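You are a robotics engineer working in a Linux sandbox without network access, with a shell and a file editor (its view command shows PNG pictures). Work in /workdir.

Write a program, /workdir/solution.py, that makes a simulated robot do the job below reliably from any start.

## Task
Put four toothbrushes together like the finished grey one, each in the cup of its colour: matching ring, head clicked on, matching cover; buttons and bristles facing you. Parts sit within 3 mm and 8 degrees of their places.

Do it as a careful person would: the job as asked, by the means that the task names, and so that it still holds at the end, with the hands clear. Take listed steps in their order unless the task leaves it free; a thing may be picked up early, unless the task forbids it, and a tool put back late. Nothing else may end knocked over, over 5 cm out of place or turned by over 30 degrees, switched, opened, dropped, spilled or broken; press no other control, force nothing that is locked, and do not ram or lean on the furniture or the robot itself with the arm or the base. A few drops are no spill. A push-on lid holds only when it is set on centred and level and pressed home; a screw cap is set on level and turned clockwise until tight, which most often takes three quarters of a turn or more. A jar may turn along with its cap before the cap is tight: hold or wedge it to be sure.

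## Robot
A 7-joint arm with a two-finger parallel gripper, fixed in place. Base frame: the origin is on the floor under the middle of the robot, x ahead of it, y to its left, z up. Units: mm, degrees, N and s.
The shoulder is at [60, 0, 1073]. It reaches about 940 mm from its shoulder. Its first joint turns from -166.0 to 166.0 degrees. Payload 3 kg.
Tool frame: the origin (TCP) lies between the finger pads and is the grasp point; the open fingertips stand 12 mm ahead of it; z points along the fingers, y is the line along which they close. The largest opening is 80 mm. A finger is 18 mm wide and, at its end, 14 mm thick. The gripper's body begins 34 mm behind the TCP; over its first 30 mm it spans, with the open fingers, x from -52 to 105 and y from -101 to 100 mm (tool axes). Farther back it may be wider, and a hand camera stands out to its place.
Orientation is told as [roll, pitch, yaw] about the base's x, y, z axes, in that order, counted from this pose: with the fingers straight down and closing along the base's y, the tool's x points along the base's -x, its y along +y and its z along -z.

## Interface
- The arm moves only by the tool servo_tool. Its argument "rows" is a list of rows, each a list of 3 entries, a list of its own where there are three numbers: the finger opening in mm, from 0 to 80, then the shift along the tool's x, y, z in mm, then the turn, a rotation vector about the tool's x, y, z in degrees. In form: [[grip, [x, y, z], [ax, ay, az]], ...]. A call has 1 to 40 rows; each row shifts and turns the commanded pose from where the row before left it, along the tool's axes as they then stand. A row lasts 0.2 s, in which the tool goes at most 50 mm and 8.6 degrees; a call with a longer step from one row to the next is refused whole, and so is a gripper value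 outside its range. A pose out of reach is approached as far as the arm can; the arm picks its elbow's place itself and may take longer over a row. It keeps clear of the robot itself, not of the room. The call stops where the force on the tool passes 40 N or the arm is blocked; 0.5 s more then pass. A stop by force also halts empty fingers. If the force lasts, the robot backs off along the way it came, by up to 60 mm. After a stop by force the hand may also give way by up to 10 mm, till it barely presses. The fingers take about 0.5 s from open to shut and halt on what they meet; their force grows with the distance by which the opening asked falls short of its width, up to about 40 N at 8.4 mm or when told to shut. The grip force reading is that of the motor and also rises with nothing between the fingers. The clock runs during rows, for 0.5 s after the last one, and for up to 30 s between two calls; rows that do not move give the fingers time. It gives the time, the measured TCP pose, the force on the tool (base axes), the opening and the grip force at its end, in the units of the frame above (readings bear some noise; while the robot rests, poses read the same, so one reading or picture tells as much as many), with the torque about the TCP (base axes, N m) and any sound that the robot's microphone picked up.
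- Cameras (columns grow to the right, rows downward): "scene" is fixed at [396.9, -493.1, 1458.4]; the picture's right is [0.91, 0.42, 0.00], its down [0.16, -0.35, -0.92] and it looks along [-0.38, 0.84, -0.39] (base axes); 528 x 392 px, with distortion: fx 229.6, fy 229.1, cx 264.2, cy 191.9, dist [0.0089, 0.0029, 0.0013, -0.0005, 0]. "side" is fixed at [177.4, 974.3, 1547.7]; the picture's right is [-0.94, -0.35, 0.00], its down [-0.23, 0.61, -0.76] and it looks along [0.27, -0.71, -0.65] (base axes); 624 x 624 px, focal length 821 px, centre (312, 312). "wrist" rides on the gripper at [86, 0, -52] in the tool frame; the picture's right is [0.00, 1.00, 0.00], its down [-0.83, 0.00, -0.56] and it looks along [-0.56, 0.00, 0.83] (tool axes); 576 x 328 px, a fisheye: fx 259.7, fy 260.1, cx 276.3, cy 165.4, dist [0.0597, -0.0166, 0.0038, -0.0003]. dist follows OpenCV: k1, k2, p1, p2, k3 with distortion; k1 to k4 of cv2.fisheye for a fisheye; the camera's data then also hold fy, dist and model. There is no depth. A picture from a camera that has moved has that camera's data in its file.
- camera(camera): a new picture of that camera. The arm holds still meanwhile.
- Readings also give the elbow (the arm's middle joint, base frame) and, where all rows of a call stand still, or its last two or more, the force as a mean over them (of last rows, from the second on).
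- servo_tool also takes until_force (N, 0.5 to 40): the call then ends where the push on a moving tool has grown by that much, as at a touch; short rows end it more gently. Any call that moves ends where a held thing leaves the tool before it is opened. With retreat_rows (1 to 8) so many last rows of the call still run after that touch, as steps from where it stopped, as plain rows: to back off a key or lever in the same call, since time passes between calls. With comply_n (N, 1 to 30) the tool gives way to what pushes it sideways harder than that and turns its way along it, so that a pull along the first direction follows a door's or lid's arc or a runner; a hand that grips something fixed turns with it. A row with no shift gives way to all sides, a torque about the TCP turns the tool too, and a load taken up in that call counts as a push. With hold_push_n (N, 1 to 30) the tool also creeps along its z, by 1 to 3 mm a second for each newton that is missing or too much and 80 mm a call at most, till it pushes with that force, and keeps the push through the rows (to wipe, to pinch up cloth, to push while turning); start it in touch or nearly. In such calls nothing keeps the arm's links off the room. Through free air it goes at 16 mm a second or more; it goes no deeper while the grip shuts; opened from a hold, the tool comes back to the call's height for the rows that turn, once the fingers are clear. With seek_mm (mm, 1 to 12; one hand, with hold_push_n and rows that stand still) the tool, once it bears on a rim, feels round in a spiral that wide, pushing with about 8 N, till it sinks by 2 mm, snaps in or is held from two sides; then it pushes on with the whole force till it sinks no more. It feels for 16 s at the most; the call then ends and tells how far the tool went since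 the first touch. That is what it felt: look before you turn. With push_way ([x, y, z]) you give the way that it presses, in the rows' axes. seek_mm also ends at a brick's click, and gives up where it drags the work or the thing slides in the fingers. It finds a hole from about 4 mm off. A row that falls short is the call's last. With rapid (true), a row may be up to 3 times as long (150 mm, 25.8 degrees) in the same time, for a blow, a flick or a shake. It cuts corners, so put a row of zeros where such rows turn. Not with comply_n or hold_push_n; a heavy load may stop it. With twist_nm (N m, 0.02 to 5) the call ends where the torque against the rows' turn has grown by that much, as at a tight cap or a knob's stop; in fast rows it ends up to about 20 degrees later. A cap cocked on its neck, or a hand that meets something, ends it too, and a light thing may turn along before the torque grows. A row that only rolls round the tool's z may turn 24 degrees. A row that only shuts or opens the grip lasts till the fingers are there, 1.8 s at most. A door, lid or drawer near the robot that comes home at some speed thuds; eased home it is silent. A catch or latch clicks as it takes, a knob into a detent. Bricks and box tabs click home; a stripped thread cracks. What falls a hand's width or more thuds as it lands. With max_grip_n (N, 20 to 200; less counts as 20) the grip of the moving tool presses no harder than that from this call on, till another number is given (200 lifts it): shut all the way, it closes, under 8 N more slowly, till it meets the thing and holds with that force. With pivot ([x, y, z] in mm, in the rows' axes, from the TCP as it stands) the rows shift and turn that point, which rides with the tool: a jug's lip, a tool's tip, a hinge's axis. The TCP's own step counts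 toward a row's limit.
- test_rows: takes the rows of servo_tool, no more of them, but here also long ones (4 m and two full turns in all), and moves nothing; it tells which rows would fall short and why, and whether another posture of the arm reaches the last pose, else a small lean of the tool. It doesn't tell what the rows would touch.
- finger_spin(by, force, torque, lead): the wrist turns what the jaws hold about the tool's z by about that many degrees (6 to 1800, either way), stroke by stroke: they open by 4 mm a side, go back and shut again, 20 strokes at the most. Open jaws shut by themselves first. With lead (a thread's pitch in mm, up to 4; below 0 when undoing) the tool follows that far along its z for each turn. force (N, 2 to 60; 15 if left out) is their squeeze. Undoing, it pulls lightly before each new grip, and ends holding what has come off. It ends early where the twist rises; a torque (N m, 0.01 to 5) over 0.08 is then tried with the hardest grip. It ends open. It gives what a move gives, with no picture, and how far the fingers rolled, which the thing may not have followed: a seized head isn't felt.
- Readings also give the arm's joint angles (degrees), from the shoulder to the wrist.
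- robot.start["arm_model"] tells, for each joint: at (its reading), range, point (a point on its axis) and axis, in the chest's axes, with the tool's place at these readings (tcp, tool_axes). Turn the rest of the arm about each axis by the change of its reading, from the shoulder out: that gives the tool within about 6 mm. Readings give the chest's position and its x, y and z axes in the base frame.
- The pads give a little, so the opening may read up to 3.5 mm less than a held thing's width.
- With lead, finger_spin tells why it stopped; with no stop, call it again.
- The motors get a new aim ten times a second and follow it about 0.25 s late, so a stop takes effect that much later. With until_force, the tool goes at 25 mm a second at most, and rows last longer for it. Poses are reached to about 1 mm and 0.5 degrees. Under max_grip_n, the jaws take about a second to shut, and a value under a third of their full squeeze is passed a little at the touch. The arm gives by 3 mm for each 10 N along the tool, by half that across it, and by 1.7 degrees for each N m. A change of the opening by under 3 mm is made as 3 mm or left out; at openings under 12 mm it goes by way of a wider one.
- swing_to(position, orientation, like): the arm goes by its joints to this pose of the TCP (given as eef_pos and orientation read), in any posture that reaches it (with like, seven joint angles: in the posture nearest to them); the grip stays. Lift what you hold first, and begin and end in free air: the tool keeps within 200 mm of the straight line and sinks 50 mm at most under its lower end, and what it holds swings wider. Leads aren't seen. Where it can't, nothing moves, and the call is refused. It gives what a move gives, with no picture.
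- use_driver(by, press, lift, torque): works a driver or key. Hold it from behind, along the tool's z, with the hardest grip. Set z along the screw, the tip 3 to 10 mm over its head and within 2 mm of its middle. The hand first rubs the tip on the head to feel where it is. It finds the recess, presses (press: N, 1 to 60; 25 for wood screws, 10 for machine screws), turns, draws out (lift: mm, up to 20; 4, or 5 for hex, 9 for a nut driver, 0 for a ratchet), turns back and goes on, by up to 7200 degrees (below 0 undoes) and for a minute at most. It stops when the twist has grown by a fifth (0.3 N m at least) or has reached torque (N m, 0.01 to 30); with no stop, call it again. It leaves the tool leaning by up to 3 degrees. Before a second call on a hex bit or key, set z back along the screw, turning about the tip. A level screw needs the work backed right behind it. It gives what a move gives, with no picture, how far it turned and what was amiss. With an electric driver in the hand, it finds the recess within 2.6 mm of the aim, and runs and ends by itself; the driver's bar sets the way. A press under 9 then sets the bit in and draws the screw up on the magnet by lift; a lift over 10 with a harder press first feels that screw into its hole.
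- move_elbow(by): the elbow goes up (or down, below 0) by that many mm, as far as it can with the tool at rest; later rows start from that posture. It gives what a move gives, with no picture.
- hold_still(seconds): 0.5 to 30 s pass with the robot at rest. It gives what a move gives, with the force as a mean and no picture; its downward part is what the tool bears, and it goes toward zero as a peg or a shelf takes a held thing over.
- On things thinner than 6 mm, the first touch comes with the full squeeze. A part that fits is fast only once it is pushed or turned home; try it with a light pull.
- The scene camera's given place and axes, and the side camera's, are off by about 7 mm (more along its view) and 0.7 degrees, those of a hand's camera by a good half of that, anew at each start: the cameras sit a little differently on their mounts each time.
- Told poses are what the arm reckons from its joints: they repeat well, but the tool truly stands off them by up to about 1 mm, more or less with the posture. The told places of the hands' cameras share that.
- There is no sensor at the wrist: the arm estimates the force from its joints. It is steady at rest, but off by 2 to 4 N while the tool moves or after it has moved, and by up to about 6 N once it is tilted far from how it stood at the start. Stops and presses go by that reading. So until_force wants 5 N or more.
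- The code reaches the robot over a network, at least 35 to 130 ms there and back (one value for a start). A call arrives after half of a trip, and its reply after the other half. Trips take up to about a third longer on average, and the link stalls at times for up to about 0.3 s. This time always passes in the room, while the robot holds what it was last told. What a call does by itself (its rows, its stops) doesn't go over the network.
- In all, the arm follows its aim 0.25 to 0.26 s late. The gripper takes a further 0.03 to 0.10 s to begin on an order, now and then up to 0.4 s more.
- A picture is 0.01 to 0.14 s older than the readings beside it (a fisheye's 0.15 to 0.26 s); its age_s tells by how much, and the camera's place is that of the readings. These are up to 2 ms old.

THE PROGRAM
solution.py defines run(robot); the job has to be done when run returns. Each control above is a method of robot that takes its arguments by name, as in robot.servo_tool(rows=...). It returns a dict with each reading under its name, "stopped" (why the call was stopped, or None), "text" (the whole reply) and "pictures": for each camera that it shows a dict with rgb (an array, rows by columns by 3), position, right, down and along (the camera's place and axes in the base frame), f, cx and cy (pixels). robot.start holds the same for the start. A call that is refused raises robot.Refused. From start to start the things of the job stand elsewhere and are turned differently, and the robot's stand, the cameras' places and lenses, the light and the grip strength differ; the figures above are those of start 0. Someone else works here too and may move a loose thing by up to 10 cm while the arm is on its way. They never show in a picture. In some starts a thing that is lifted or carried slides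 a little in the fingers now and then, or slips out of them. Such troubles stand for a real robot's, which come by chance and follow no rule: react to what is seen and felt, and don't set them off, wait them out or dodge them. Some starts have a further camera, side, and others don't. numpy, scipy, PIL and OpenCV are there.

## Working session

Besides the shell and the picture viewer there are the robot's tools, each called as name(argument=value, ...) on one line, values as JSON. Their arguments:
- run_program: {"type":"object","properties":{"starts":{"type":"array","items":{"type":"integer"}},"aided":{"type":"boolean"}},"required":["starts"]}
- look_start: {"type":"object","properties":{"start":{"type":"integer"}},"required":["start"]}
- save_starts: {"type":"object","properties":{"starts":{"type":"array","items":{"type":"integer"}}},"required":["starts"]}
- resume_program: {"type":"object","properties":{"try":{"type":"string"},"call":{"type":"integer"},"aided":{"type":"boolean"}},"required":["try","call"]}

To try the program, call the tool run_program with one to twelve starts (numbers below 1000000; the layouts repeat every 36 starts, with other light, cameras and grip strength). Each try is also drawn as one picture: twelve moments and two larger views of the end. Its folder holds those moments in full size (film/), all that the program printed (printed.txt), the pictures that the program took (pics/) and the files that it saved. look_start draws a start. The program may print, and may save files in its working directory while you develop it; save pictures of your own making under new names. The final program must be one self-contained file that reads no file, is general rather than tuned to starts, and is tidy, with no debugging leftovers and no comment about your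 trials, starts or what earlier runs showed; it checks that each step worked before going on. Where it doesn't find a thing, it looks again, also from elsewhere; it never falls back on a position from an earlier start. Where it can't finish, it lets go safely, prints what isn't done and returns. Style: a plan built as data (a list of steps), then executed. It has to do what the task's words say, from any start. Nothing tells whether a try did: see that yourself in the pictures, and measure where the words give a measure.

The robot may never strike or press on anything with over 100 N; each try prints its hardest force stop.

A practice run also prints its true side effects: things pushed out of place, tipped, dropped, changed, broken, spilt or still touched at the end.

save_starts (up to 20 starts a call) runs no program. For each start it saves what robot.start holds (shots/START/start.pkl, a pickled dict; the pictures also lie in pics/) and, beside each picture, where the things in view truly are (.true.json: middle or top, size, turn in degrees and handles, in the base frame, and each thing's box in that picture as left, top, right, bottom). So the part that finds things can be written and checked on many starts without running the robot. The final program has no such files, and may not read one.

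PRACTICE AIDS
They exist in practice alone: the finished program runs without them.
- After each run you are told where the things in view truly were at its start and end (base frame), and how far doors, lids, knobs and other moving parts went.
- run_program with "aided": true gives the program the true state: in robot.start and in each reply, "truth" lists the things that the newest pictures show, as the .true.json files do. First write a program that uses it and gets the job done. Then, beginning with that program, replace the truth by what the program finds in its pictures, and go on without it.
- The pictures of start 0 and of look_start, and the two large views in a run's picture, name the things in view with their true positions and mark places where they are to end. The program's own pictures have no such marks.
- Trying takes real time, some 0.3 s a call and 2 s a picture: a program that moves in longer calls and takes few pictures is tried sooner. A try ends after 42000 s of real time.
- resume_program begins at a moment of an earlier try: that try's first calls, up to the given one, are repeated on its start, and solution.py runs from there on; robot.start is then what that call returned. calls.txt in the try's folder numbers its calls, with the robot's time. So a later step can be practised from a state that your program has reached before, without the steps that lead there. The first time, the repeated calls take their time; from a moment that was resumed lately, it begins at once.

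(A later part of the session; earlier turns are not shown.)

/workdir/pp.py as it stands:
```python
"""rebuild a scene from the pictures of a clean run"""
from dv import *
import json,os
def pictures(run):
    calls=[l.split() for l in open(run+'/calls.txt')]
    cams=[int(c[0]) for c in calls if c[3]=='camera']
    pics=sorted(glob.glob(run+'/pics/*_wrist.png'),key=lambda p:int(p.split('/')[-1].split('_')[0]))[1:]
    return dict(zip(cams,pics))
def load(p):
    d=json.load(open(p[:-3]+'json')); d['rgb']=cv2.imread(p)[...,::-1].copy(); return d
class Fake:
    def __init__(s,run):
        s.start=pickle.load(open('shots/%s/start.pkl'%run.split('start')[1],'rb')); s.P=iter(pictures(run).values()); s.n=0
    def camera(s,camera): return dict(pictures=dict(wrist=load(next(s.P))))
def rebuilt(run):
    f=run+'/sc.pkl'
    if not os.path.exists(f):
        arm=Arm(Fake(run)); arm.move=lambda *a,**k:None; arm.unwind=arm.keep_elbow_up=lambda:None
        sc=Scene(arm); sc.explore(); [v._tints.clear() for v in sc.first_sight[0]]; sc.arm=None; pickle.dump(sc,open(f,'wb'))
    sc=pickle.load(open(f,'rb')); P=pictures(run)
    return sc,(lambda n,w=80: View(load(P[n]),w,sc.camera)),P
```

```bash
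cd /workdir && cat src/d_room.py
```

```text
# ---------------------------------------------------------------- room for the hand

def shell(spacing, *ranges):
    """Points over the faces of a box."""
    points = box(*(np.linspace(low, high, int((high - low) / spacing) + 2) for low, high in ranges))
    return points[((points == points[0]) | (points == points[-1])).any(1)]


HAND_BOXES = np.array([((-19, 19), (-101, 101), (-100, -33)),  # the gripper's body
                       ((-52, -19), (-17, 17), (-100, -43)),  # its plug
                       ((19, 72), (-16, 16), (-100, -69)),  # the camera's stalk
                       ((72, 102), (-15, 15), (-100, -46))])  # the camera
HAND = np.vstack([shell(7, *ranges) for ranges in HAND_BOXES]
                 + [lathe((30, -98), (40, -98), *((50, z) for z in range(-98, -260, -12)))])
FOREARM = shell(18, (-250, 50), (-58, 132), (-55, -20))
GAP = 6  # between an open finger and the part


def fingers(width, opening=0):
    """The room that the fingers take between holding that width and standing open around it."""
    inner, outer = width / 2, max(width / 2 + GAP, opening / 2)
    finger = np.vstack([shell(4, (-9, 9), (inner, outer + 14), (-10, 13)),
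                        shell(6, (-11, 11), (inner, outer + 19), (-33, -10))])
    return np.vstack([finger, finger * (1, -1, 1)])


def forearm(tool):
    """The underside of the forearm and wrist, for the sways that the elbow usually takes."""
    points = []
    for sway in (-.22, .22):
        wrist, elbow = wrist_and_elbow(tool, sway)
        ahead = unit(wrist - elbow)
        left = unit(np.cross(ahead, tool[:3, 2]))
        points.append(wrist + FOREARM @ np.array([ahead, left, np.cross(ahead, left)]))
    return np.vstack(points)


class Terrain:
    """The heights of all that stands on the worktop, mm by mm, widened by a few margins."""

    MARGINS = np.array([1, 2, 3, 5, 8, 11, 15])
    SPAN = 480  # from the middle to the edges

    def __init__(self, middle, bodies, blocked):
        self.corner, self.blocked = middle - self.SPAN, blocked
        heights = np.full((2 * self.SPAN,) * 2, middle[2], np.float32)
        for body in sorted(bodies, key=lambda body: body[:, 2].max()):
            outline = cv2.convexHull(np.rint(body - self.corner)[:, 1::-1].astype(np.int32))
            cv2.fillConvexPoly(heights, outline, body[:, 2].max())
        layers = [heights]
        for radius in np.diff(self.MARGINS, prepend=0):
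            disc = cv2.getStructuringElement(cv2.MORPH_ELLIPSE, (2 * radius + 1,) * 2)
            layers.append(cv2.dilate(layers[-1], disc))
        self.layers = np.stack(layers[1:], -1)

    def gaps(self, points):
        """How far the lowest of the points is over the terrain, at each margin."""
        cells = np.clip(np.rint(points - self.corner)[:, :2], 0, len(self.layers) - 1).astype(int)
        return (points[:, 2:] - self.layers[cells[:, 0], cells[:, 1]]).min(0)

    def clearance(self, tool, finger_points):
        """The margin that the hand keeps at a pose, and so on the way straight down to it.
        The fingertips may come down to what is under them."""
        kept = (self.gaps(apply(tool, finger_points)) > -2.5) & (self.gaps(apply(tool, HAND)) > self.MARGINS)
        return self.MARGINS[kept].max() if kept.any() and self.gaps(forearm(tool))[-2] > 0 else 0

    def failures(self, tool):
        """How often the hand was blocked on its way down to about this pose."""
        return sum(is_near(tool, shift((tool - pose)[2, 3] * Z) @ pose, 10, 25) for pose in self.blocked)

    def safe_height(self, tool, load):
        """The lowest height at which the tool, with the points `load`, keeps the widest margin."""
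        points = np.vstack([apply(tool, load), apply(tool, HAND), forearm(tool)])
        return tool[2, 3] - self.gaps(points)[-1] + self.MARGINS[-1]

    def arch(self, start, goal, load):
        """The corners of the shortest arch over everything between two poses."""
        way = [start] + between(start, goal, 8, 4)
        heights = np.array([max(self.safe_height(pose, load), pose[2, 3]) for pose in way])
        corners = [0]
        while corners[-1] < len(way) - 1:
            rises = heights[corners[-1] + 1:] - heights[corners[-1]]
            corners.append(corners[-1] + 1 + np.argmax((rises - 1) / np.arange(1, len(rises) + 1)))
        return [shift((heights[k] - way[k][2, 3]) * Z) @ way[k] for k in corners]

    def route(self, start, goal, load, front, worktop):
        """A short, low way between two poses that stays within reach and, if it can, over the
        worktop: direct, or round by the front."""
        best, least = None, np.inf
        for detour in (0, 70, 140):
            stops = [start] + [shift(detour * front) @ pose for pose in (start, goal) if detour] + [goal]
            corners = [corner for a, b in zip(stops, stops[1:]) for corner in self.arch(a, b, load)] + [goal]
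            legs = np.diff([pose[:3, 3] for pose in [start] + corners], axis=0)
            beyond = max(max(stretch(pose) - 708, 260 - stretch(pose), 0) for pose in corners)
            overhang = sum(max(20 - depth_inside(worktop, pose[:3, 3]), 0) for pose in stops[1:-1])
            cost = norm(legs, axis=1).sum() + abs(legs[:, 2]).sum() / 2 + 100 * beyond + 5 * overhang
            if cost < least:
                best, least = corners, cost
        return best


# ---------------------------------------------------------------- choosing grasps

# Where a part can be pinched: the TCP's pose in the part's frame before the hand leans about its
# closing axis, the width there, and a cost that is low where the pinch is deep and sure. A pinch
# that is not `exact` may turn the part or block its opening, so it only serves to set it aside.
Pinch = namedtuple("Pinch", "pose width cost exact", defaults=(True,))
PINCHES = {
    "handle": [Pinch(tool_pose(height * Z, spin), width, cost) for spin in range(0, 360, 15)
               for height, width, cost in ((133.5, 23, 25), (116, 26.5, 3), (106, 27, 0))
               if height > 110 or abs(spin % 180 - 90) <= 45],
    "ring": [Pinch(tool_pose(4.5 * Z, spin), 19, 0) for spin in range(0, 360, 10)],
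    "head": [Pinch(tool_pose(height * Z, spin), 12.5, (height - 68) + (spin - 90) / 10)
             for height in (68, 76) for spin in (90, 270)]
    + [Pinch(tool_pose((0, -4.5, 70), spin), 15.5, 25) for spin in (0, 180)],
    "fallen head": [Pinch(tool_pose(height * Z, spin), 22 if height > 60 else 14, ((height - 42) / 12) ** 2)
                    for spin in (90, 270) for height in (3, 16, 31, 46, 72, 83)],
    "fallen handle": [Pinch(tool_pose(height * Z, spin), 27, ((height - 70) / 15) ** 2) for spin in (90, 270)
                      for height in (2, 20, 40, 65, 85, 106, 126)],
    "cover": [Pinch(tool_pose(height * Z, spin + half), width, cost + (height - 16) / 2) for height in (16, 23)
              for spin, width, cost in ((0, 20.8, 0), (90, 17.5, 6)) for half in (0, 180)]
    + [Pinch(shift(14.4 * Z) @ turn(side * X), 28.8, 12, False) for side in (90, -90)],
}
Move = namedtuple("Move", "cost hold width exact goal")  # `hold` is the tool's pose in the part's frame
Goal = namedtuple("Goal", "cost pose")


def is_near(a, b, distance, angle):
    change = inv(a) @ b
    return norm(change[:3, 3]) < distance and norm(rotvec_of(change)) < angle


def tilt_cost(tool):
    return (np.degrees(np.arccos(np.clip(-tool[2, 2], -1, 1))) / 15) ** 2 if tool[2, 2] < .05 else np.inf


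def awkwardness(tool, finger_points, terrain):
    """The cost of bringing the tool to a pose: it grows with tilt, wrist roll and lack of room."""
    if tilt_cost(tool) == np.inf or not comfortable(tool):
        return np.inf
    position, yaw, _ = tool_terms(tool)
    roll = yaw - bearing(position - SHOULDER) - MIDDLE_YAW / 2
    room = terrain.clearance(tool, finger_points)
    return 40 / room + tilt_cost(tool) + (roll / 100) ** 2 + 25 * terrain.failures(tool) if room else np.inf


def leans(part, pinch):
    """The leans of the hand about its closing axis at which it stays clear of the part itself.
    A cover is not taken squarely across the pads, since it can wedge on one that way."""
    outline = np.vstack([np.linspace(body, body * (1, 1, 0) + body[:, 2].min() * Z, 8).reshape(-1, 3)
                         for body in part.shape.pieces + part.shape.extras])
    for lean in range(-180, 180, 10 if part.upright else 5):
        hold = pinch.pose @ turn(lean * Y)
        if (part.pose @ hold)[2, 2] < -.35 and not (part.kind == "cover" and 80 < abs(lean) < 100):
            points = apply(inv(hold), outline)[:, None]
            if not ((HAND_BOXES[..., 0] < points) & (points < HAND_BOXES[..., 1])).all(2).any():
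                yield lean


def pinches(part):
    """The pinches of a part's kind and, for a small part, inexact ones from all sides."""
    yield from PINCHES[f"fallen {part.kind}" if part.fallen and not part.small else part.kind]
    for yaw in range(0, 360, 15) if part.small else ():
        tool = tool_pose(part.centre, yaw)
        yield Pinch(inv(part.pose) @ tool, np.ptp(part.bodies[0] @ tool[:3, 1]), 16 if part.upright else 50, False)


def ways_to_pinch(part, pinch, aside, terrain):
    """The ways to make a pinch, some mm off its middle. The fingertips stay above the part's
    underside, and above low things beside it."""
    lowest = min(body[:, 2].min() for body in part.bodies)
    finger_points, middle = fingers(pinch.width), part.pose @ pinch.pose
    up = unit(Z - middle[:3, 1] * middle[2, 1])  # along the pads
    square = shift(aside * np.cross(up, middle[:3, 1])) @ middle
    for lean in leans(part, pinch) if up[2] > .8 else ():
        tips = apply(square @ turn(lean * Y), finger_points)
        least = max(0, lowest + .5 - tips[:, 2].min())
        for raised in np.unique(np.ceil(-2 - least - terrain.gaps(tips)[::2]).clip(0)):
            lift = (least + raised) / up[2]
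            tool = shift(lift * up) @ square @ turn(lean * Y)
            on_pads = lift < 14 and not (aside and abs((inv(tool) @ middle)[0, 3]) > 7)
            if on_pads and (cost := awkwardness(tool, finger_points, terrain)) < np.inf:
                cost += pinch.cost + lift / 3 + raised + 3 * (lean != 0) + 2 * abs(aside)
                yield Move(cost, inv(part.pose) @ tool, pinch.width, pinch.exact, None)


def picks(part, terrain):
    """The ways to take hold of a part where it is, the best first; off its middle if it is hemmed in."""
    found = []
    for asides in ((0,), (-5, 5)):
        if least_cost(found) > 30 and (part.small or asides == (0,)):
            found += [way for pinch in pinches(part) for aside in asides
                      for way in ways_to_pinch(part, pinch, aside, terrain)]
            found.sort(key=lambda way: way.cost)
    return found


def moves(ways, goals, terrain):
    """Those of the ways to take hold that also serve at one of the goals, the best first."""
    found, bound = [], np.inf
    for pick in ways:
        finger_points = fingers(pick.width)
        for goal in goals:
            cost, tool = pick.cost + goal.cost, goal.pose @ pick.hold
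            if cost + tilt_cost(tool) < bound:
                found.append(pick._replace(cost=cost + awkwardness(tool, finger_points, terrain), goal=goal.pose))
                bound = min(bound, found[-1].cost)
    return sorted((move for move in found if move.cost < np.inf), key=lambda move: move.cost)


def least_cost(options):
    return options[0].cost if options else np.inf


def seats(part, below):
    """All the poses in which a part sits right on the one below it."""
    spins = {"ring": range(0, 360, 15), "cover": (0, 180)}.get(part.kind, (0,))
    return [Goal(0, part.seat_on(below) @ turn(spin * Z)) for spin in spins]
```

```bash
cd /workdir && cat src/e_scene.py; cat t96.py
```

```text
# ---------------------------------------------------------------- the scene

FOUND = .45  # the share of its outline by which a part counts as seen
BOARD_THICKNESS = 8
CUP_PITCH = 50
STANDS = {"handle": (18, 16), "head": (2, 12)}  # radius and height of the holders and pegs on the board

# The leans at which a part may be let go, and their costs: from a small one it rights itself.
SET_DOWN = {"handle": ((0, 0), (90, 90)), "ring": ((0, 0), (35, 3), (48, 10), (90, 60)),
            "head": ((0, 0), (90, 90)), "cover": ((0, 0), (13, 3), (20, 12), (90, 60), (120, 63))}


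def is_seen(part, views):
    if part.kind == "head":  # its outline is faint
        return credit(part, views) > (.25 if part.fallen else .17)
    return part.match > FOUND


def is_taken(place, parts, margin=2):
    """Whether one of the parts is at a place."""
    for part in parts:
        width, _, length = part.shape.size
        local = apply(inv(part.pose), place)
        if norm(local - np.clip(local[2], 0, length) * Z) < width / 2 + margin:
            return True
    return False


def is_next(part, stack):
    return KINDS.index(part.kind) == len(stack) and part.colour in (stack[0].colour, "white")


def row_frame(parts):
    """A frame in the middle of a row of parts, with y square to it and away from the robot."""
    feet = np.array([part.foot for part in parts])
    middle = np.append(feet[:, :2].mean(0), np.median(feet[:, 2]))
    across = np.cross(Z, np.linalg.svd(feet - middle)[2][0])
    return shift(middle) @ turn((bearing(across * np.sign(across @ (middle - SHOULDER))) - 90) * Z)


def find_handles(views, spot):
    """One standing handle of each colour, all at one level."""
    points = spot + lattice(*[np.arange(-450, 451, 6)] * 2, np.arange(-200, 201, 8))
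    handles = []
    for colour, share in zip(COLOURS, votes(views, points, COLOURS) ** 2):
        trials = [recognise("handle", colour, place, STANDING, views)
                  for place in peaks(share, points, (0, 12), 135)[:6]]
        if trials and best_of(trials).match > .35:
            handles.append(best_of(trials))
    return handles if len(handles) == 4 and np.ptp([handle.foot[2] for handle in handles]) < 25 else None


def find_cups(views, spot):
    """One cup of each colour, known by its rim and by standing in a row with the others."""
    points = spot + lattice(*[np.arange(-400, 401, 3)] * 2, np.arange(18, 55, 4))
    rims = [peaks(share, points, (13, 19), 4)[:6] for share in votes(views, points, COLOURS) ** 2]
    for row in itertools.product(*rims):
        cups = [Part("cup", colour, shift(rim - 24 * Z)) for colour, rim in zip(COLOURS, row)]
        along, across, _ = apply(inv(row_frame(cups)), np.array(row)).T
        pitches = np.diff(np.sort(along)) / CUP_PITCH
        if np.ptp(across) < 8 and pitches.sum() < 4.2 and abs(pitches - np.rint(pitches).clip(1)).max() < .15:
            return cups
    return None


def agreement(views, points):
    """How well the fine detail of the views agrees at each point of a lattice: high on a surface."""
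    total, energy, count = np.zeros((3,) + points.shape[:-1], np.float32)
    for view in views:
        level = np.log(view.rgb.mean(2, dtype=np.float32) + 10)
        detail = np.tanh((cv2.GaussianBlur(level, (0, 0), 1.2) - cv2.GaussianBlur(level, (0, 0), 3)) / .04)
        pixels = view.project(points)
        shown = view.shows(pixels)
        seen = shown * sample(detail, pixels)
        total += seen
        energy += seen ** 2
        count += shown
    shared, whole = (ndimage.uniform_filter(a, (7, 7, 1))
                     for a in (total ** 2 - energy, (energy + .05 * count) * (count - 1)))
    return shared / (whole + 4)


class Scene:
    """What the pictures have shown: the parts, and all that the hand has to keep clear of."""

    def __init__(self, arm):
        self.arm = arm
        self.camera = Camera(arm.robot.start["pictures"]["wrist"], arm.pose)
        self.stacks = {}  # for each colour: the cup, then what is fitted on it
        self.loose = []
        self.frame = None  # in the middle of the work, on the board's top, y away from the robot
        self.half_width = self.board = None
        self.worktop = None  # points under which there is known to be worktop
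        self.fixtures = []
        self.pegs = []  # where the heads stood
        self.first_sight = [], []  # the first views, and the parts as they stood in them
        self.sidesteps = itertools.cycle((0, -35, 35))
        self.blocked = []  # tool poses that the hand did not get down to

    # -- looking

    def look(self):
        picture = self.arm.robot.camera(camera="wrist")["pictures"]["wrist"]
        return View(picture, self.arm.opening, self.camera)

    def look_from(self, position, yaw):
        """A picture from high up, from as near to the position as the arm easily gets."""
        with suppress(Setback):
            self.arm.unwind()
            self.arm.keep_elbow_up()
            self.arm.move(within_reach(tool_pose(position, yaw)))
        return self.look()

    def survey(self):
        """Pictures of the work area from the front, above and behind; each time from other places."""
        rows = ((-230, 0, (-1, -.33, .33, 1)), (-80, 35, (1, .33, -.33, -1)),
                (40, 85, (-1.2, -.4, .4, 1)), (130, 160, (.5, -.4)))
        views, aside = [], next(self.sidesteps)
        for depth, angle, stations in rows:
            for station in stations:
                yaw = bearing(self.frame[:3, 1]) + (angle if angle > 90 else angle * np.sign(station))
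                lens = apply(self.frame, np.array([station * self.half_width + aside, depth, 290]))
                views.append(self.look_from(lens + 87 * heading(yaw), yaw))
        return views

    def find_work(self):
        """Look around for four colours side by side, then make out the handles and cups there."""
        position, yaw, _ = tool_terms(self.arm.pose)
        lookout = np.append(position[:2], max(position[2], SHOULDER[2] + 120))
        self.arm.move(tool_pose(lookout, yaw))
        views = []
        for turns in ((-45, 45), (0, -90), (90, 150)):
            glances = [self.look_from(lookout, bearing(lookout - SHOULDER) + angle) for angle in turns]
            self.camera.learn_cast(glances)
            mixed = np.min([[view.specks(colour) for view in glances] for colour in COLOURS], axis=0)
            k, row, column = np.unravel_index(mixed.argmax(), mixed.shape)
            ray = glances[k].ray(np.array([column, row]))
            spot = glances[k].pose[:3, 3] + ray * 330 / max(-ray[2], .4)
            over, outward = np.append(spot[:2], lookout[2]), bearing(spot - SHOULDER)
            views += glances + [self.look_from(over - 150 * heading(outward + angle), outward + angle / 2)
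                                for angle in (55, 0, -55)]
            self.camera.learn_cast(views[-3:])
            self.camera.learn_place(views)
            handles = find_handles(views, spot)
            cups = handles and find_cups(views, np.append(spot[:2], handles[0].foot[2]))
            if cups:
                return handles, cups
        raise Setback("no handles and cups are to be seen")

    # -- the first survey

    def explore(self):
        handles, cups = self.find_work()
        self.set_frame(handles, cups)
        views = self.survey()
        self.camera.learn_cast(views)
        self.camera.learn_place(views)
        fit(handles, views, LEVEL, (9, 7, 5, 3, 2, 2), calibrate=True)
        fit(cups, views, LEVEL, (9, 7, 5, 3, 2))
        self.set_frame(handles, cups)
        self.stacks = {cup.colour: [cup] for cup in cups}
        self.loose = list(handles)
        self.find_board(views)
        self.find_missing(views)
        if self.missing():
            views += self.survey()
            self.find_missing(views)
        fit([part for part in self.loose if part.kind != "head"], views, LEVEL, (3, 2, 2), calibrate=True)
        fit(cups, views, LEVEL, (3, 2, 2))
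        self.set_frame(handles, cups)
        for part in self.loose:
            if part.shape.marks:
                self.square_up(part, views)
                self.fixtures.append(part.foot + lathe(STANDS[part.kind]))
        self.pegs = [part.foot for part in self.loose if part.kind == "head"]
        self.find_rack(cups, views)
        self.find_clutter(row_frame(handles), views)
        self.worktop = np.vstack([self.board, *self.fixtures, *(part.foot for part in self.parts)])
        if not self.missing():
            self.first_sight = views, [replace(part) for part in self.parts]

    def set_frame(self, handles, cups):
        row = row_frame(handles)
        feet = apply(inv(row), np.array([part.foot for part in handles + cups]))
        self.frame = row @ shift((feet.min(0) + feet.max(0)) * (.5, .5, 0))
        self.half_width = np.ptp(feet[:, 0]) / 2

    def area(self, cell, heights, rim=150):
        width = self.half_width + rim
        return apply(self.frame, lattice(np.arange(-width, width, cell), np.arange(-250, 250, cell), heights))

    def square_up(self, part, views):
        """Find which way a standing part faces; nearly square to the row counts as square."""
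        face(part, views)
        if part.upright and norm(rotvec_of(inv(self.frame) @ part.pose)) < (15 if part.kind == "handle" else 25):
            part.pose = moved_to(self.frame, part.foot)

    def find_board(self, views):
        points = self.area(2, (0,))[:, :, 0]
        labels, count = ndimage.label(ndimage.binary_opening(votes(views, points, ["wood"])[0] > .4, iterations=3))
        if not count:
            raise Setback("the board is not seen")
        wood = points[labels == np.bincount(labels[labels > 0]).argmax()]
        corners = cv2.boxPoints(cv2.minAreaRect(wood[:, :2].astype(np.float32)))
        self.board = np.column_stack([corners, np.full(4, self.frame[2, 3])])

    def find_rack(self, cups, views):
        """Line the cups up, and add the rack and the finished brush, which fills its darkest free place."""
        rack = row_frame(cups)
        along = np.array([apply(inv(rack), cup.foot)[0] for cup in cups])
        places = np.rint((along - along[0]) / CUP_PITCH) * CUP_PITCH
        places -= places.mean()
        for cup, place in zip(cups, places):
            cup.pose = rack @ shift(place * X)

        def brightness(place):
            axis = apply(rack, box((place,), (0,), range(20, 135, 5)))
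            return np.median([sample(view.rgb, view.project(axis)) for view in nearest_views(views, axis[10], 8)])

        spare = [place + side * CUP_PITCH for place in places for side in (-1, 1)]
        model = min((place for place in spare if abs(places - place).min() > 1), key=brightness)
        ends = min(model, *places) - 30, max(model, *places) + 30
        self.fixtures.append(apply(rack, box(ends, (-40, 40), (0,))))
        pose = rack @ shift(model * X)
        for kind, shape in SHAPES.items():
            pose = pose @ shift(shape.seat)
            self.fixtures += Part(kind, "grey", pose).bodies
        nearest_first = sorted(zip(abs(places - model), COLOURS))
        self.stacks = {colour: self.stacks[colour] for _, colour in nearest_first}

    def find_clutter(self, row, views):
        """Whatever stands behind the row of handles counts as a fixture, but for the parts and
        the echoes of their edges."""
        halos = [part.centre + lathe((45, 28)) for part in self.loose]
        known = Terrain(self.frame[:3, 3] - BOARD_THICKNESS * Z, self.fixtures + halos, [])
        points = self.area(2.5, np.arange(-14, 240, 6), rim=170)
        points = points[:, apply(inv(row), points[0, :, 0])[:, 1] > 50]
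        share = agreement(views, points)
        crest = (share == ndimage.maximum_filter(share, (1, 1, 15))) & (points[..., 2] > self.frame[2, 3] + 12)
        surface = ndimage.binary_dilation(crest & (share > .48), np.ones((5, 5, 3)), 6, crest & (share > .31))
        for point in points[::2, ::2][surface[::2, ::2]]:
            if known.gaps(point[None])[-1] > 12:
                half = 2.5 + ((point[2] - self.frame[2, 3]) / 55) ** 2
                self.fixtures.append(point + box((-half, half), (-half, half), (4,)))

    # -- keeping track of the parts

    @property
    def parts(self):
        return self.loose + [part for stack in self.stacks.values() for part in stack]

    def terrain(self, parts=None, without=()):
        parts = self.parts if parts is None else parts
        bodies = [body for part in parts if part not in without for body in part.bodies]
        return Terrain(self.frame[:3, 3] - BOARD_THICKNESS * Z, [self.board] + self.fixtures + bodies, self.blocked)

    def moves(self, part, goals, stack=(), parts=None):
        """The grasps that take a part from where it is to one of the goals, on that stack."""
        own = self.stack_of(part)
        ways = [pick for pick in picks(part, self.terrain(parts, own)) if pick.exact or not stack]
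        return moves(ways, goals, self.terrain(parts, [*own, *stack]))

    def missing(self):
        """The kind and colour of each part whose place is not known."""
        wanted = Counter((kind, "white" if kind == "head" else colour)
                         for kind in ("handle", "cover", "ring", "head") for colour in COLOURS)
        return list((wanted - Counter((part.kind, part.colour) for part in self.parts)).elements())

    def free_places(self, kind, tint, views):
        """Where something of a tint and about a part's size shows that is not accounted for."""
        points, size = self.area(3, np.arange(-12, 45, 3)), SHAPES[kind].size
        places = peaks(votes(views, points, [tint])[0], points, (0, size[0] / 2), min(size))
        return [place for place in places
                if not self.is_explained(place, partial(votes, points=place[None], colours=[tint]))]

    def is_explained(self, place, share_in):
        """Whether a known part is at a place, or the tint showed there when all parts were elsewhere."""
        views, parts = self.first_sight
        return is_taken(place, self.parts) or views and share_in(views) > .5 and not is_taken(place, parts, 12)

    def candidates(self, kind, colour, views):
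        """Batches of fits of such a part: first as it would normally rest, then as if fallen."""
        views = self.unhidden(views, kind)
        places = self.free_places(kind, colour, views)
        if kind in RESTING:
            trials = []
            while places[len(trials):10] and not any(trial.match > .8 for trial in trials):
                trials.append(recognise(kind, colour, places[len(trials)], RESTING[kind], views))
            yield trials
            return
        middles = [np.append(place[:2], self.frame[2, 3] + SHAPES[kind].size[2] / 2)
                   for place in places if kind == "handle" or depth_inside(self.board, place) > 12]
        yield [recognise(kind, colour, middle, [moved_to(self.frame, 0 * X)], views) for middle in middles[:6]]
        if kind == "head":
            places = self.free_places(kind, "pale", views)
        yield [recognise_fallen(kind, colour, place, views) for place in places[:8]]

    def find_missing(self, views):
        """Search the views for each part whose place is not known."""
        for kind, colour in self.missing():
            for batch in self.candidates(kind, colour, views):
                found = [part for part in batch
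                         if is_seen(part, views) and not self.is_explained(part.centre, partial(fullness, part))]
                if found:
                    self.loose.append(max(found, key=partial(credit, views=views)))
                    self.refit(self.loose[-1], views)
                    break

    def unhidden(self, views, kind):
        handles = [part for part in self.parts if part.kind == "handle" and kind in RESTING]
        return [view.past(handles) for view in views]

    def refit(self, part, views):
        views = nearest_views(self.unhidden(views, part.kind), part.centre, 10)
        settle(part, views)
        if part.upright and not part.small:
            self.square_up(part, views)

    def review(self):
        """Survey again: follow what has shifted, and search for what is no longer in its place."""
        self.update(self.survey())

    def update(self, views):
        self.find_board(views)
        for part in self.loose:
            self.refit(part, views)
        print("   lost", [str(part) for part in self.loose if not is_seen(part, views)])  # dev
        self.loose = [part for part in self.loose if is_seen(part, views)]
        self.find_missing(views)
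        for stack, (kind, colour) in itertools.product(self.stacks.values(), self.missing()):
            part = Part(kind, colour, stack[-1].pose @ shift(SHAPES[kind].seat))
            if is_next(part, stack) and rate(part, nearest_views(views, part.centre, 8)) > FOUND / 2:
                stack.append(part)

    def is_behind_rack(self, part):
        places = [apply(inv(cup.pose), part.centre) for cup, *_ in self.stacks.values()]
        return (part.small or part.fallen) and any(place[1] > 0 and norm(place) < 150 for place in places)

    def stack_of(self, part):
        return next((stack for stack in self.stacks.values() if part in stack), [part])

    @staticmethod
    def track(stack, view):
        """Follow a brush's handle in a close view; gives the shift."""
        seen = replace(stack[1])
        fit([seen], [view], (.3, .3, .01, .01, .01, .01))
        offset = seen.foot - stack[1].foot
        print("   track", round(seen.match, 2), offset.round(1))  # dev
        if seen.match < FOUND / 2 or norm(offset) > 3:
            return 0 * offset
        for part in stack[1:]:
            part.pose = shift(offset) @ part.pose
        return offset

    def lies_clear(self, part, terrain):
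        """Whether a long part would lie wholly on the board and away from all else."""
        half, length = part.shape.size[0] / 2, part.shape.extras[0][:, 2].max()
        shadow = apply(part.pose, box((-half, half), (-half, half), np.linspace(0, length, 12)))
        shadow[:, 2] = self.frame[2, 3]
        return terrain.gaps(shadow)[-3] > -1 and all(depth_inside(self.board, point) > 0 for point in shadow)

    def resting_poses(self, part):
        """Goals for a part on the emptiest spots of the board, or a free peg: upright if the hand can."""
        others = [body for other in self.parts if other is not part for body in other.bodies]
        others = np.vstack(others + self.fixtures + [stack[0].foot + 230 * Z for stack in self.stacks.values()])
        spots = np.array([spot for spot in self.area(20, (0,)).reshape(-1, 3) if depth_inside(self.board, spot) > 25])
        room = np.array([(norm((others - spot)[:, :2], axis=1) - (others - spot)[:, 2] / 3).min() for spot in spots])
        spots, count = spots[np.argsort(-room)], np.clip((room > 18).sum(), 1, 6)
        pegs = [peg for peg in self.pegs if not is_taken(peg, set(self.loose) - {part}, 8)]
        terrain, up = self.terrain(without=[part]), part.pose[2, :3]
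        lean = norm(tilt_between(up, Z + 1e-6 * X))
        sides = [X, Y, -X, -Y] if lean > 150 else [unit(np.cross(up, Z))]
        goals = []
        for (angle, cost), side, spin in itertools.product(SET_DOWN[part.kind], sides, range(0, 360, 30)):
            placed = replace(part, pose=turn(spin * Z) @ turn(min(angle, lean) * side))
            pose = shift(-np.append(placed.centre[:2], min(body[:, 2].min() for body in placed.bodies))) @ placed.pose
            places = pegs if part.kind == "head" and placed.upright else spots[:count]
            if placed.fallen and not part.small:
                places = [spot for spot in spots if self.lies_clear(replace(part, pose=shift(spot) @ pose), terrain)]
            for place in places[:6]:
                astray = 1 - placed.axis @ leftward(place)
                goals.append(Goal(cost + 15 * astray * placed.fallen, shift(place) @ pose))
        return goals

    def can_stand_up(self, part):
        """Whether one move brings a part onto its foot."""
        return any(move.goal[2, 2] > .5 for move in self.moves(part, self.resting_poses(part))[:1])


from pp import *
def staged(run,lv):
    sc,V,P=rebuilt(run)
    for c,n in zip(('blue','yellow','pink','teal'),map(int,lv)):
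        st=sc.stacks[c]
        for k in range(n):
            p=min((p for p in sc.loose if is_next(p,st)),key=lambda p:norm(p.foot-st[0].foot)); sc.loose.remove(p); p.pose=p.seat_on(st[-1]); st.append(p)
    return sc,V,P
if __name__=='__main__':
  for run,lv,col,ns in (('runs/063_start3092','4331','yellow',(316,318,323)),('runs/063_start3095','3321','blue',(305,307,312))):
    sc,V,P=staged(run,lv); p=get(sc,col+' cover'); t=V(ns[1]).tool
    if norm((p.foot-t[:3,3])[:2])>10: p.pose=shift((*t[:2,3],sc.frame[2,3]))@turn(tool_terms(t)[1]*Z)
    settle(p,[V(n,33) for n in ns[:2]]); st=sc.stacks[col]
    ms=sc.moves(p,seats(p,st[-1]),st); print(run,show(p,ms),tool_terms(V(ns[2]).tool)); m=ms[0]
    w=Worker(Fake(run)); w.scene=sc; w.arm.reading=dict(w.arm.reading,gripper_width=20.7); w.arm.grip=0; w.held,w.hold=p,m.hold; sc.loose.remove(p)
    R=sc.terrain().route(V(ns[2]).tool,shift(50*Z)@m.goal@m.hold,w.load(),-sc.frame[:3,1],sc.worktop)
    F=inv(sc.frame)
    print(' cups',[apply(F,s[0].foot).round(0) for s in sc.stacks.values()],'\n board',apply(F,sc.board).round(0).tolist(),'front',apply(F,sc.worktop)[:,1].min())
    poses=[V(ns[2]).tool]
    for g in R:
        if len(poses)==1 or not np.allclose(poses[-1],g): poses+=between(poses[-1],g,40,8)+[g]
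    print([(k,*apply(F,q[:3,3]).round(0).tolist(),round(tool_terms(q)[1])) for k,q in enumerate(poses)])
```

```bash
cd /workdir && python t96.py; ls runs | tail -8; cat devsolution.py; sed -n 305,330p runs/063_start3095/calls.txt | cut -c1-250
```

```text
runs/063_start3092 [(7, array([-0.,  0., 16.]), [(150, 0), (135, 0)]), (7, array([-0.,  0., 16.]), [(150, 0), (-45, 0)]), (7, array([-0.,  0., 16.]), [(-30, 0), (135, 0)])] (array([462.37, 446.57, 933.54]), 149.5242680204408, array([-0.17, -0.02,  0.  ]))
 cups [array([207., -34.,   8.]), array([157., -34.,   8.]), array([107., -34.,   8.]), array([ 57., -34.,   8.])] 
 board [[-233.0, -140.0, 0.0], [-13.0, -140.0, 0.0], [-13.0, 42.0, 0.0], [-233.0, 42.0, 0.0]] front -169.79481354302243
[(0, -57.0, -111.0, 66.0, 150), (1, -57.0, -111.0, 66.0, 150), (2, -57.0, -111.0, 66.0, 150), (3, -43.0, -106.0, 101.0, 149), (4, -29.0, -102.0, 136.0, 148), (5, -16.0, -97.0, 170.0, 147), (6, -2.0, -92.0, 205.0, 146), (7, -2.0, -92.0, 205.0, 146), (8, 27.0, -83.0, 229.0, 144), (9, 57.0, -73.0, 253.0, 142), (10, 86.0, -63.0, 277.0, 140), (11, 86.0, -63.0, 277.0, 140), (12, 121.0, -51.0, 277.0, 137), (13, 157.0, -39.0, 277.0, 135), (14, 157.0, -39.0, 277.0, 135), (15, 157.0, -39.0, 276.0, 135), (16, 157.0, -39.0, 276.0, 135)]
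runs/063_start3095 [(17, array([ 0.,  0., 23.]), [(15, 0), (45, 0)]), (18, array([ 0.,  0., 23.]), [(195, 0), (45, 0)]), (19, array([ 0.,  0., 26.]), [(105, 0), (135, 0)])] (array([383.82, 495.48, 932.12]), 14.996929017384716, array([-0.24,  0.19,  0.  ]))
 cups [array([207., -33.,   9.]), array([157., -33.,   9.]), array([107., -34.,   9.]), array([ 57., -34.,   9.])] 
 board [[-233.0, -142.0, 0.0], [-13.0, -142.0, 0.0], [-13.0, 36.0, 0.0], [-233.0, 36.0, 0.0]] front -164.4161503640977
[(0, -147.0, -132.0, 64.0, 15), (1, -147.0, -132.0, 77.0, 15), (2, -147.0, -132.0, 77.0, 15), (3, -116.0, -124.0, 100.0, 18), (4, -86.0, -116.0, 123.0, 20), (5, -55.0, -108.0, 146.0, 23), (6, -25.0, -100.0, 169.0, 25), (7, 6.0, -92.0, 192.0, 28), (8, 36.0, -84.0, 215.0, 31), (9, 67.0, -76.0, 238.0, 33), (10, 98.0, -67.0, 262.0, 36), (11, 128.0, -59.0, 285.0, 38), (12, 128.0, -59.0, 285.0, 38), (13, 154.0, -52.0, 285.0, 41), (14, 181.0, -45.0, 285.0, 43), (15, 207.0, -38.0, 285.0, 45), (16, 207.0, -38.0, 285.0, 45), (17, 207.0, -38.0, 283.0, 45), (18, 207.0, -38.0, 283.0, 45)]
063_start3093
063_start3094
063_start3095
063_start3096
063_start3097
063_start3098
065_start3095
066_start3092
import sys; sys.path.insert(0,'/workdir')
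import sol,rec,traceback,numpy,os,pickle
def run(robot):
    sys.stdout=open('log.txt','w',buffering=1); numpy.set_printoptions(suppress=True,linewidth=200,legacy='1.25')
    if robot.start.get('t',1)>0:
        w=pickle.load(open('/workdir/resume.pkl','rb'))
        def init(s,r): s.__dict__=w.__dict__; s.arm.robot=r; s.arm.reading=s.arm.reading or r.start
        sol.Worker.__init__=init
        def explore(s): pass
        sol.Worker.explore=explore
    if os.path.exists('/workdir/hack.py'): exec(open('/workdir/hack.py').read(),sol.__dict__)
    try: sol.run(rec.Recorder(robot))
    except Exception: print(traceback.format_exc())
305 587.1 s camera
306 590.6 s servo_tool
307 590.7 s camera
308 593.1 s servo_tool
309 595.4 s servo_tool
310 597.2 s servo_tool
311 600.4 s servo_tool
312 600.5 s camera
313 602.4 s servo_tool
314 603.8 s servo_tool
315 605.3 s servo_tool
316 607.8 s servo_tool
317 610.0 s servo_tool
318 610.0 s camera
319 612.1 s servo_tool
320 612.1 s camera
321 614.1 s servo_tool
322 614.1 s camera
323 616.1 s servo_tool
324 616.2 s camera
325 618.4 s servo_tool
326 618.4 s camera
327 620.4 s servo_tool
328 620.4 s camera
329 623.4 s servo_tool
330 623.5 s camera
```

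```bash
cd /workdir && cat t35.py; cat hack_drop.py; cat pp.py; cat rec.py; cat runs/065_start3095/printed.txt | head -30; cat runs/066_start3092/printed.txt | head -30; ls runs/065_start3095
```

```text
from dv import *
for run in sys.argv[1:]:
    C=rec.read(run); s=int(run.split('start')[1]); H=[t for t in L[s%36] if 'handle' in t['name']][2]
    F=inv(shift(np.array(H['centre'])*(1,1,0)+860*Z)@turn(H['yaw']*Z)); uv=lambda p:apply(F,np.array(p,float)).round()
    for i,(n,kw,r) in enumerate(C):
        if 'left the tool' in str(r.get('stopped')):
            p=[c[2] for c in C[:i] if 'eef_pos' in c[2]][-1]
            before=[t for c in C[:i] if c[0]=='camera' for t in c[2].get('truth',[])]
            after=[t for c in C[i:i+30] if c[0]=='camera' for t in c[2].get('truth',[])]
            new={}
            for t in after:
                c=np.array(t.get('centre',t.get('middle')))
                if not any(b['name']==t['name'] and norm(c-b.get('centre',b.get('middle')))<2 for b in before): new[t['name'],tuple((c/8).round())]=(t['name'],uv(c),t['tilt'])
            print(run[5:],i,'from',uv(p['eef_pos']),'to',uv(r['eef_pos']),'w',p['gripper_width'],r['gripper_width'],r['stopped'][11:18],'of',len(kw['rows']),r.get('heard'),list(new.values()))
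# dev only: let one long part fall early in its carry
_send0=Arm._send; _lift0=Worker.lift; _st={}
def _lift(w):
    if 'rng' not in _st:
        r=_st['rng']=np.random.default_rng(int(w.arm.robot.start['pictures']['wrist']['rgb'].sum())+SALT)
        _st['kind']=r.choice(KINDS_TO_DROP); _st['left']=int(r.integers(4))
    if w.held.kind==_st['kind']:
        _st['left']-=1
    _lift0(w)
    if _st['left']==-1: _st['armed']=True; _st['left']=-5
def _send(a,rows,**kw):
    if _st.get('armed') and len(rows)>6:
        _st['armed']=False; k=int(len(rows)*_st['rng'].uniform(.05,.55)); print('   DROP',_st['kind'],k,len(rows))
        _send0(a,rows[:k]+[[a.opening+5]+r[1:] for r in rows[k:k+3]]); _send0(a,a._still(3)); a.reading=dict(a.reading,stopped='the held thing left the tool'); return True
    return _send0(a,rows,**kw)
Arm._send=_send; Worker.lift=_lift
"""rebuild a scene from the pictures of a clean run"""
from dv import *
import json,os
def pictures(run):
    calls=[l.split() for l in open(run+'/calls.txt')]
    cams=[int(c[0]) for c in calls if c[3]=='camera']
    pics=sorted(glob.glob(run+'/pics/*_wrist.png'),key=lambda p:int(p.split('/')[-1].split('_')[0]))[1:]
    return dict(zip(cams,pics))
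def load(p):
    d=json.load(open(p[:-3]+'json')); d['rgb']=cv2.imread(p)[...,::-1].copy(); return d
class Fake:
    def __init__(s,run):
        s.start=pickle.load(open('shots/%s/start.pkl'%run.split('start')[1],'rb')); s.P=iter(pictures(run).values()); s.n=0
    def camera(s,camera): return dict(pictures=dict(wrist=load(next(s.P))))
def rebuilt(run):
    f=run+'/sc.pkl'
    if not os.path.exists(f):
        arm=Arm(Fake(run)); arm.move=lambda *a,**k:None; arm.unwind=arm.keep_elbow_up=lambda:None
        sc=Scene(arm); sc.explore(); [v._tints.clear() for v in sc.first_sight[0]]; sc.arm=None; pickle.dump(sc,open(f,'wb'))
    sc=pickle.load(open(f,'rb')); P=pictures(run)
    return sc,(lambda n,w=80: View(load(P[n]),w,sc.camera)),P
"""dev only: record a try's replies, or play them back offline"""
import pickle,cv2,numpy as np,copy
def pack(r):
    r=dict(r); r['pictures']={k:dict(v,rgb=cv2.imencode('.png',np.ascontiguousarray(v['rgb']))[1]) for k,v in r.get('pictures',{}).items() if k=='wrist'}; return r
def unpack(r):
    for v in r['pictures'].values(): v['rgb']=cv2.imdecode(v['rgb'],1)
    return r
class Recorder:
    def __init__(s,robot):
        s.robot=robot; s.start=robot.start; s.Refused=robot.Refused; s.f=open('rec.pkl','wb'); s.n=0; s.put('start',{},robot.start)
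    def put(s,name,kw,r):
        pickle.dump((name,kw,pack(r)),s.f); s.f.flush()
        if s.f.tell()>30e6: s.f=open('rec.pkl.%04d'%s.n,'wb')
    def __getattr__(s,name):
        def call(**kw):
            r=getattr(s.robot,name)(**kw); s.n+=1; s.put(name,kw,r); s.last=r; return r
        return call
def read(run):
    out=[]
    import glob
    for name in [run+'/rec.pkl']+sorted(glob.glob(run+'/rec.pkl.*')):
      with open(name,'rb') as f:
        try:
            while True: n,kw,r=pickle.load(f); out.append((n,kw,unpack(r)))
        except EOFError: pass
    return out
class End(BaseException): pass
class Player:
    class Refused(Exception): pass
    def __init__(s,run,stop=None): s.calls=read(run)[:stop]; s.start=s.calls[0][2]; s.n=0
    def __getattr__(s,name):
        if name.startswith('__'): raise AttributeError(name)
        def call(**kw):
            s.n+=1
            if s.n>=len(s.calls) or s.calls[s.n][0]!=name: raise End(f'call {s.n} {name}')
            s.last=s.calls[s.n][2]; return s.last
        return call
calls.txt
film
film.png
printed.txt
solution.py
```

```bash
cd /workdir && ls runs/*/rec.pkl | wc -l; timeout 550 python t35.py $(ls -d runs/*/rec.pkl | xargs -n1 dirname) 2>&1 | cut -c1-330; cat runs/065_start3095/solution.py
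```

```text
93
014_start9 109 from [ 56.  -0. 140.] to [ 57.  -0. 190.] w 22.1 0.0 row 7:  of 8 None [('toothbrush handle', array([ 85., -68.,  26.]), 99), ('brush head', array([  18., -110.,   16.]), 85), ('brush head', array([159., -37.,  15.]), 91), ('brush head', array([162., -56.,  50.]), 9)]
023_start16 159 from [111.   0. 124.] to [111.   1. 174.] w 24.4 3.6 row 6:  of 8 None []
038_start2021 245 from [ 75. -90.  72.] to [144. -88. 160.] w 18.2 0.0 row 12: of 29 thud [('marker ring', array([128., -89.,  12.]), 0)]
040_start2018 372 from [ 136. -155.   65.] to [ 100. -152.   71.] w 17.7 0.0 row 8:  of 22 None [('bristle cover', array([  95., -144.,   18.]), 90)]
040_start2018 416 from [  93. -144.   24.] to [  93. -145.   66.] w 17.7 0.0 row 6:  of 9 None []
040_start2028 245 from [  -0. -167.   73.] to [ 104. -143.  140.] w 20.6 0.0 row 7:  of 28 None [('bristle cover', array([ 130., -157.,   17.]), 90)]
040_start2028 398 from [102. -99.  24.] to [ 101. -100.   75.] w 17.7 9.3 row 8:  of 9 None [('bristle cover', array([ 130., -102.,   18.]), 90)]
040_start2028 443 from [ 130. -101.   24.] to [ 130. -102.   55.] w 17.7 3.8 row 5:  of 9 None [('bristle cover', array([ 128., -103.,   18.]), 90)]
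042_start2042 289 from [ 210. -102.   65.] to [ 210. -103.  115.] w 17.7 0.0 row 4:  of 32 None [('bristle cover', array([162., -69.,  17.]), 90)]
043_start2029 84 from [280.  -3.  65.] to [237. -31. 125.] w 17.8 2.6 row 6:  of 17 None [('bristle cover', array([240., -21.,   9.]), 90)]
043_start2029 319 from [112.  -0. 124.] to [112.  -0. 174.] w 23.7 0.0 row 9:  of 9 None [('toothbrush handle', array([191., -21.,  34.]), 91)]
043_start2031 336 from [  62. -166.   64.] to [ 164. -133.  171.] w 18.1 0.0 row 8:  of 18 thud [('marker ring', array([ 155., -134.,   12.]), 0)]
043_start2047 169 from [ 54. -89.  75.] to [ 54. -89. 134.] w 17.1 0.0 row 3:  of 31 None [('marker ring', array([ 82., -76.,  17.]), 90)]
043_start2047 931 from [ 120. -138.   73.] to [ 176. -113.  226.] w 20.7 0.0 row 10: of 27 thud [('bristle cover', array([-50.,  -9.,   9.]), 90)]
044_start2029 214 from [112. -53.  76.] to [112. -52. 126.] w 11.8 0.0 row 7:  of 9 None []
044_start2029 281 from [147. -57.  72.] to [ 109. -132.   72.] w 20.0 6.7 row 9:  of 10 None [('bristle cover', array([ 102., -168.,   17.]), 90)]
044_start2029 397 from [  54. -136.   23.] to [  54. -136.   73.] w 20.7 0.0 row 8:  of 9 None []
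052_start3035 389 from [ 132. -191.   21.] to [ 143. -148.   70.] w 20.7 2.7 row 13: of 14 None [('bristle cover', array([ 148., -136.,   22.]), 0)]
052_start3048 306 from [-31. -27.  86.] to [222. -57. 274.] w 20.0 0.0 row 13: of 22 thud [('bristle cover', array([180., -53.,  22.]), 0)]
052_start3048 427 from [   7. -143.   23.] to [  18. -133.   74.] w 20.7 8.9 row 11: of 12 None [('bristle cover', array([   3., -160.,   18.]), 90)]
import sys,numpy as np
def run(robot):
    sys.stdout=open('/workdir/exp.txt','a',buffering=1)
    r=robot.start
    print([r.get(k) for k in ('t','eef_pos','orientation','ft_force','gripper_width','stopped','heard')])
    for k in range(3):
        print(r['t'],r.get('heard'),[(t['centre'],t['tilt']) for t in r['truth'] if 'centre' in t and 'cover' in t['name']])
        r=robot.hold_still(seconds=.5)
```

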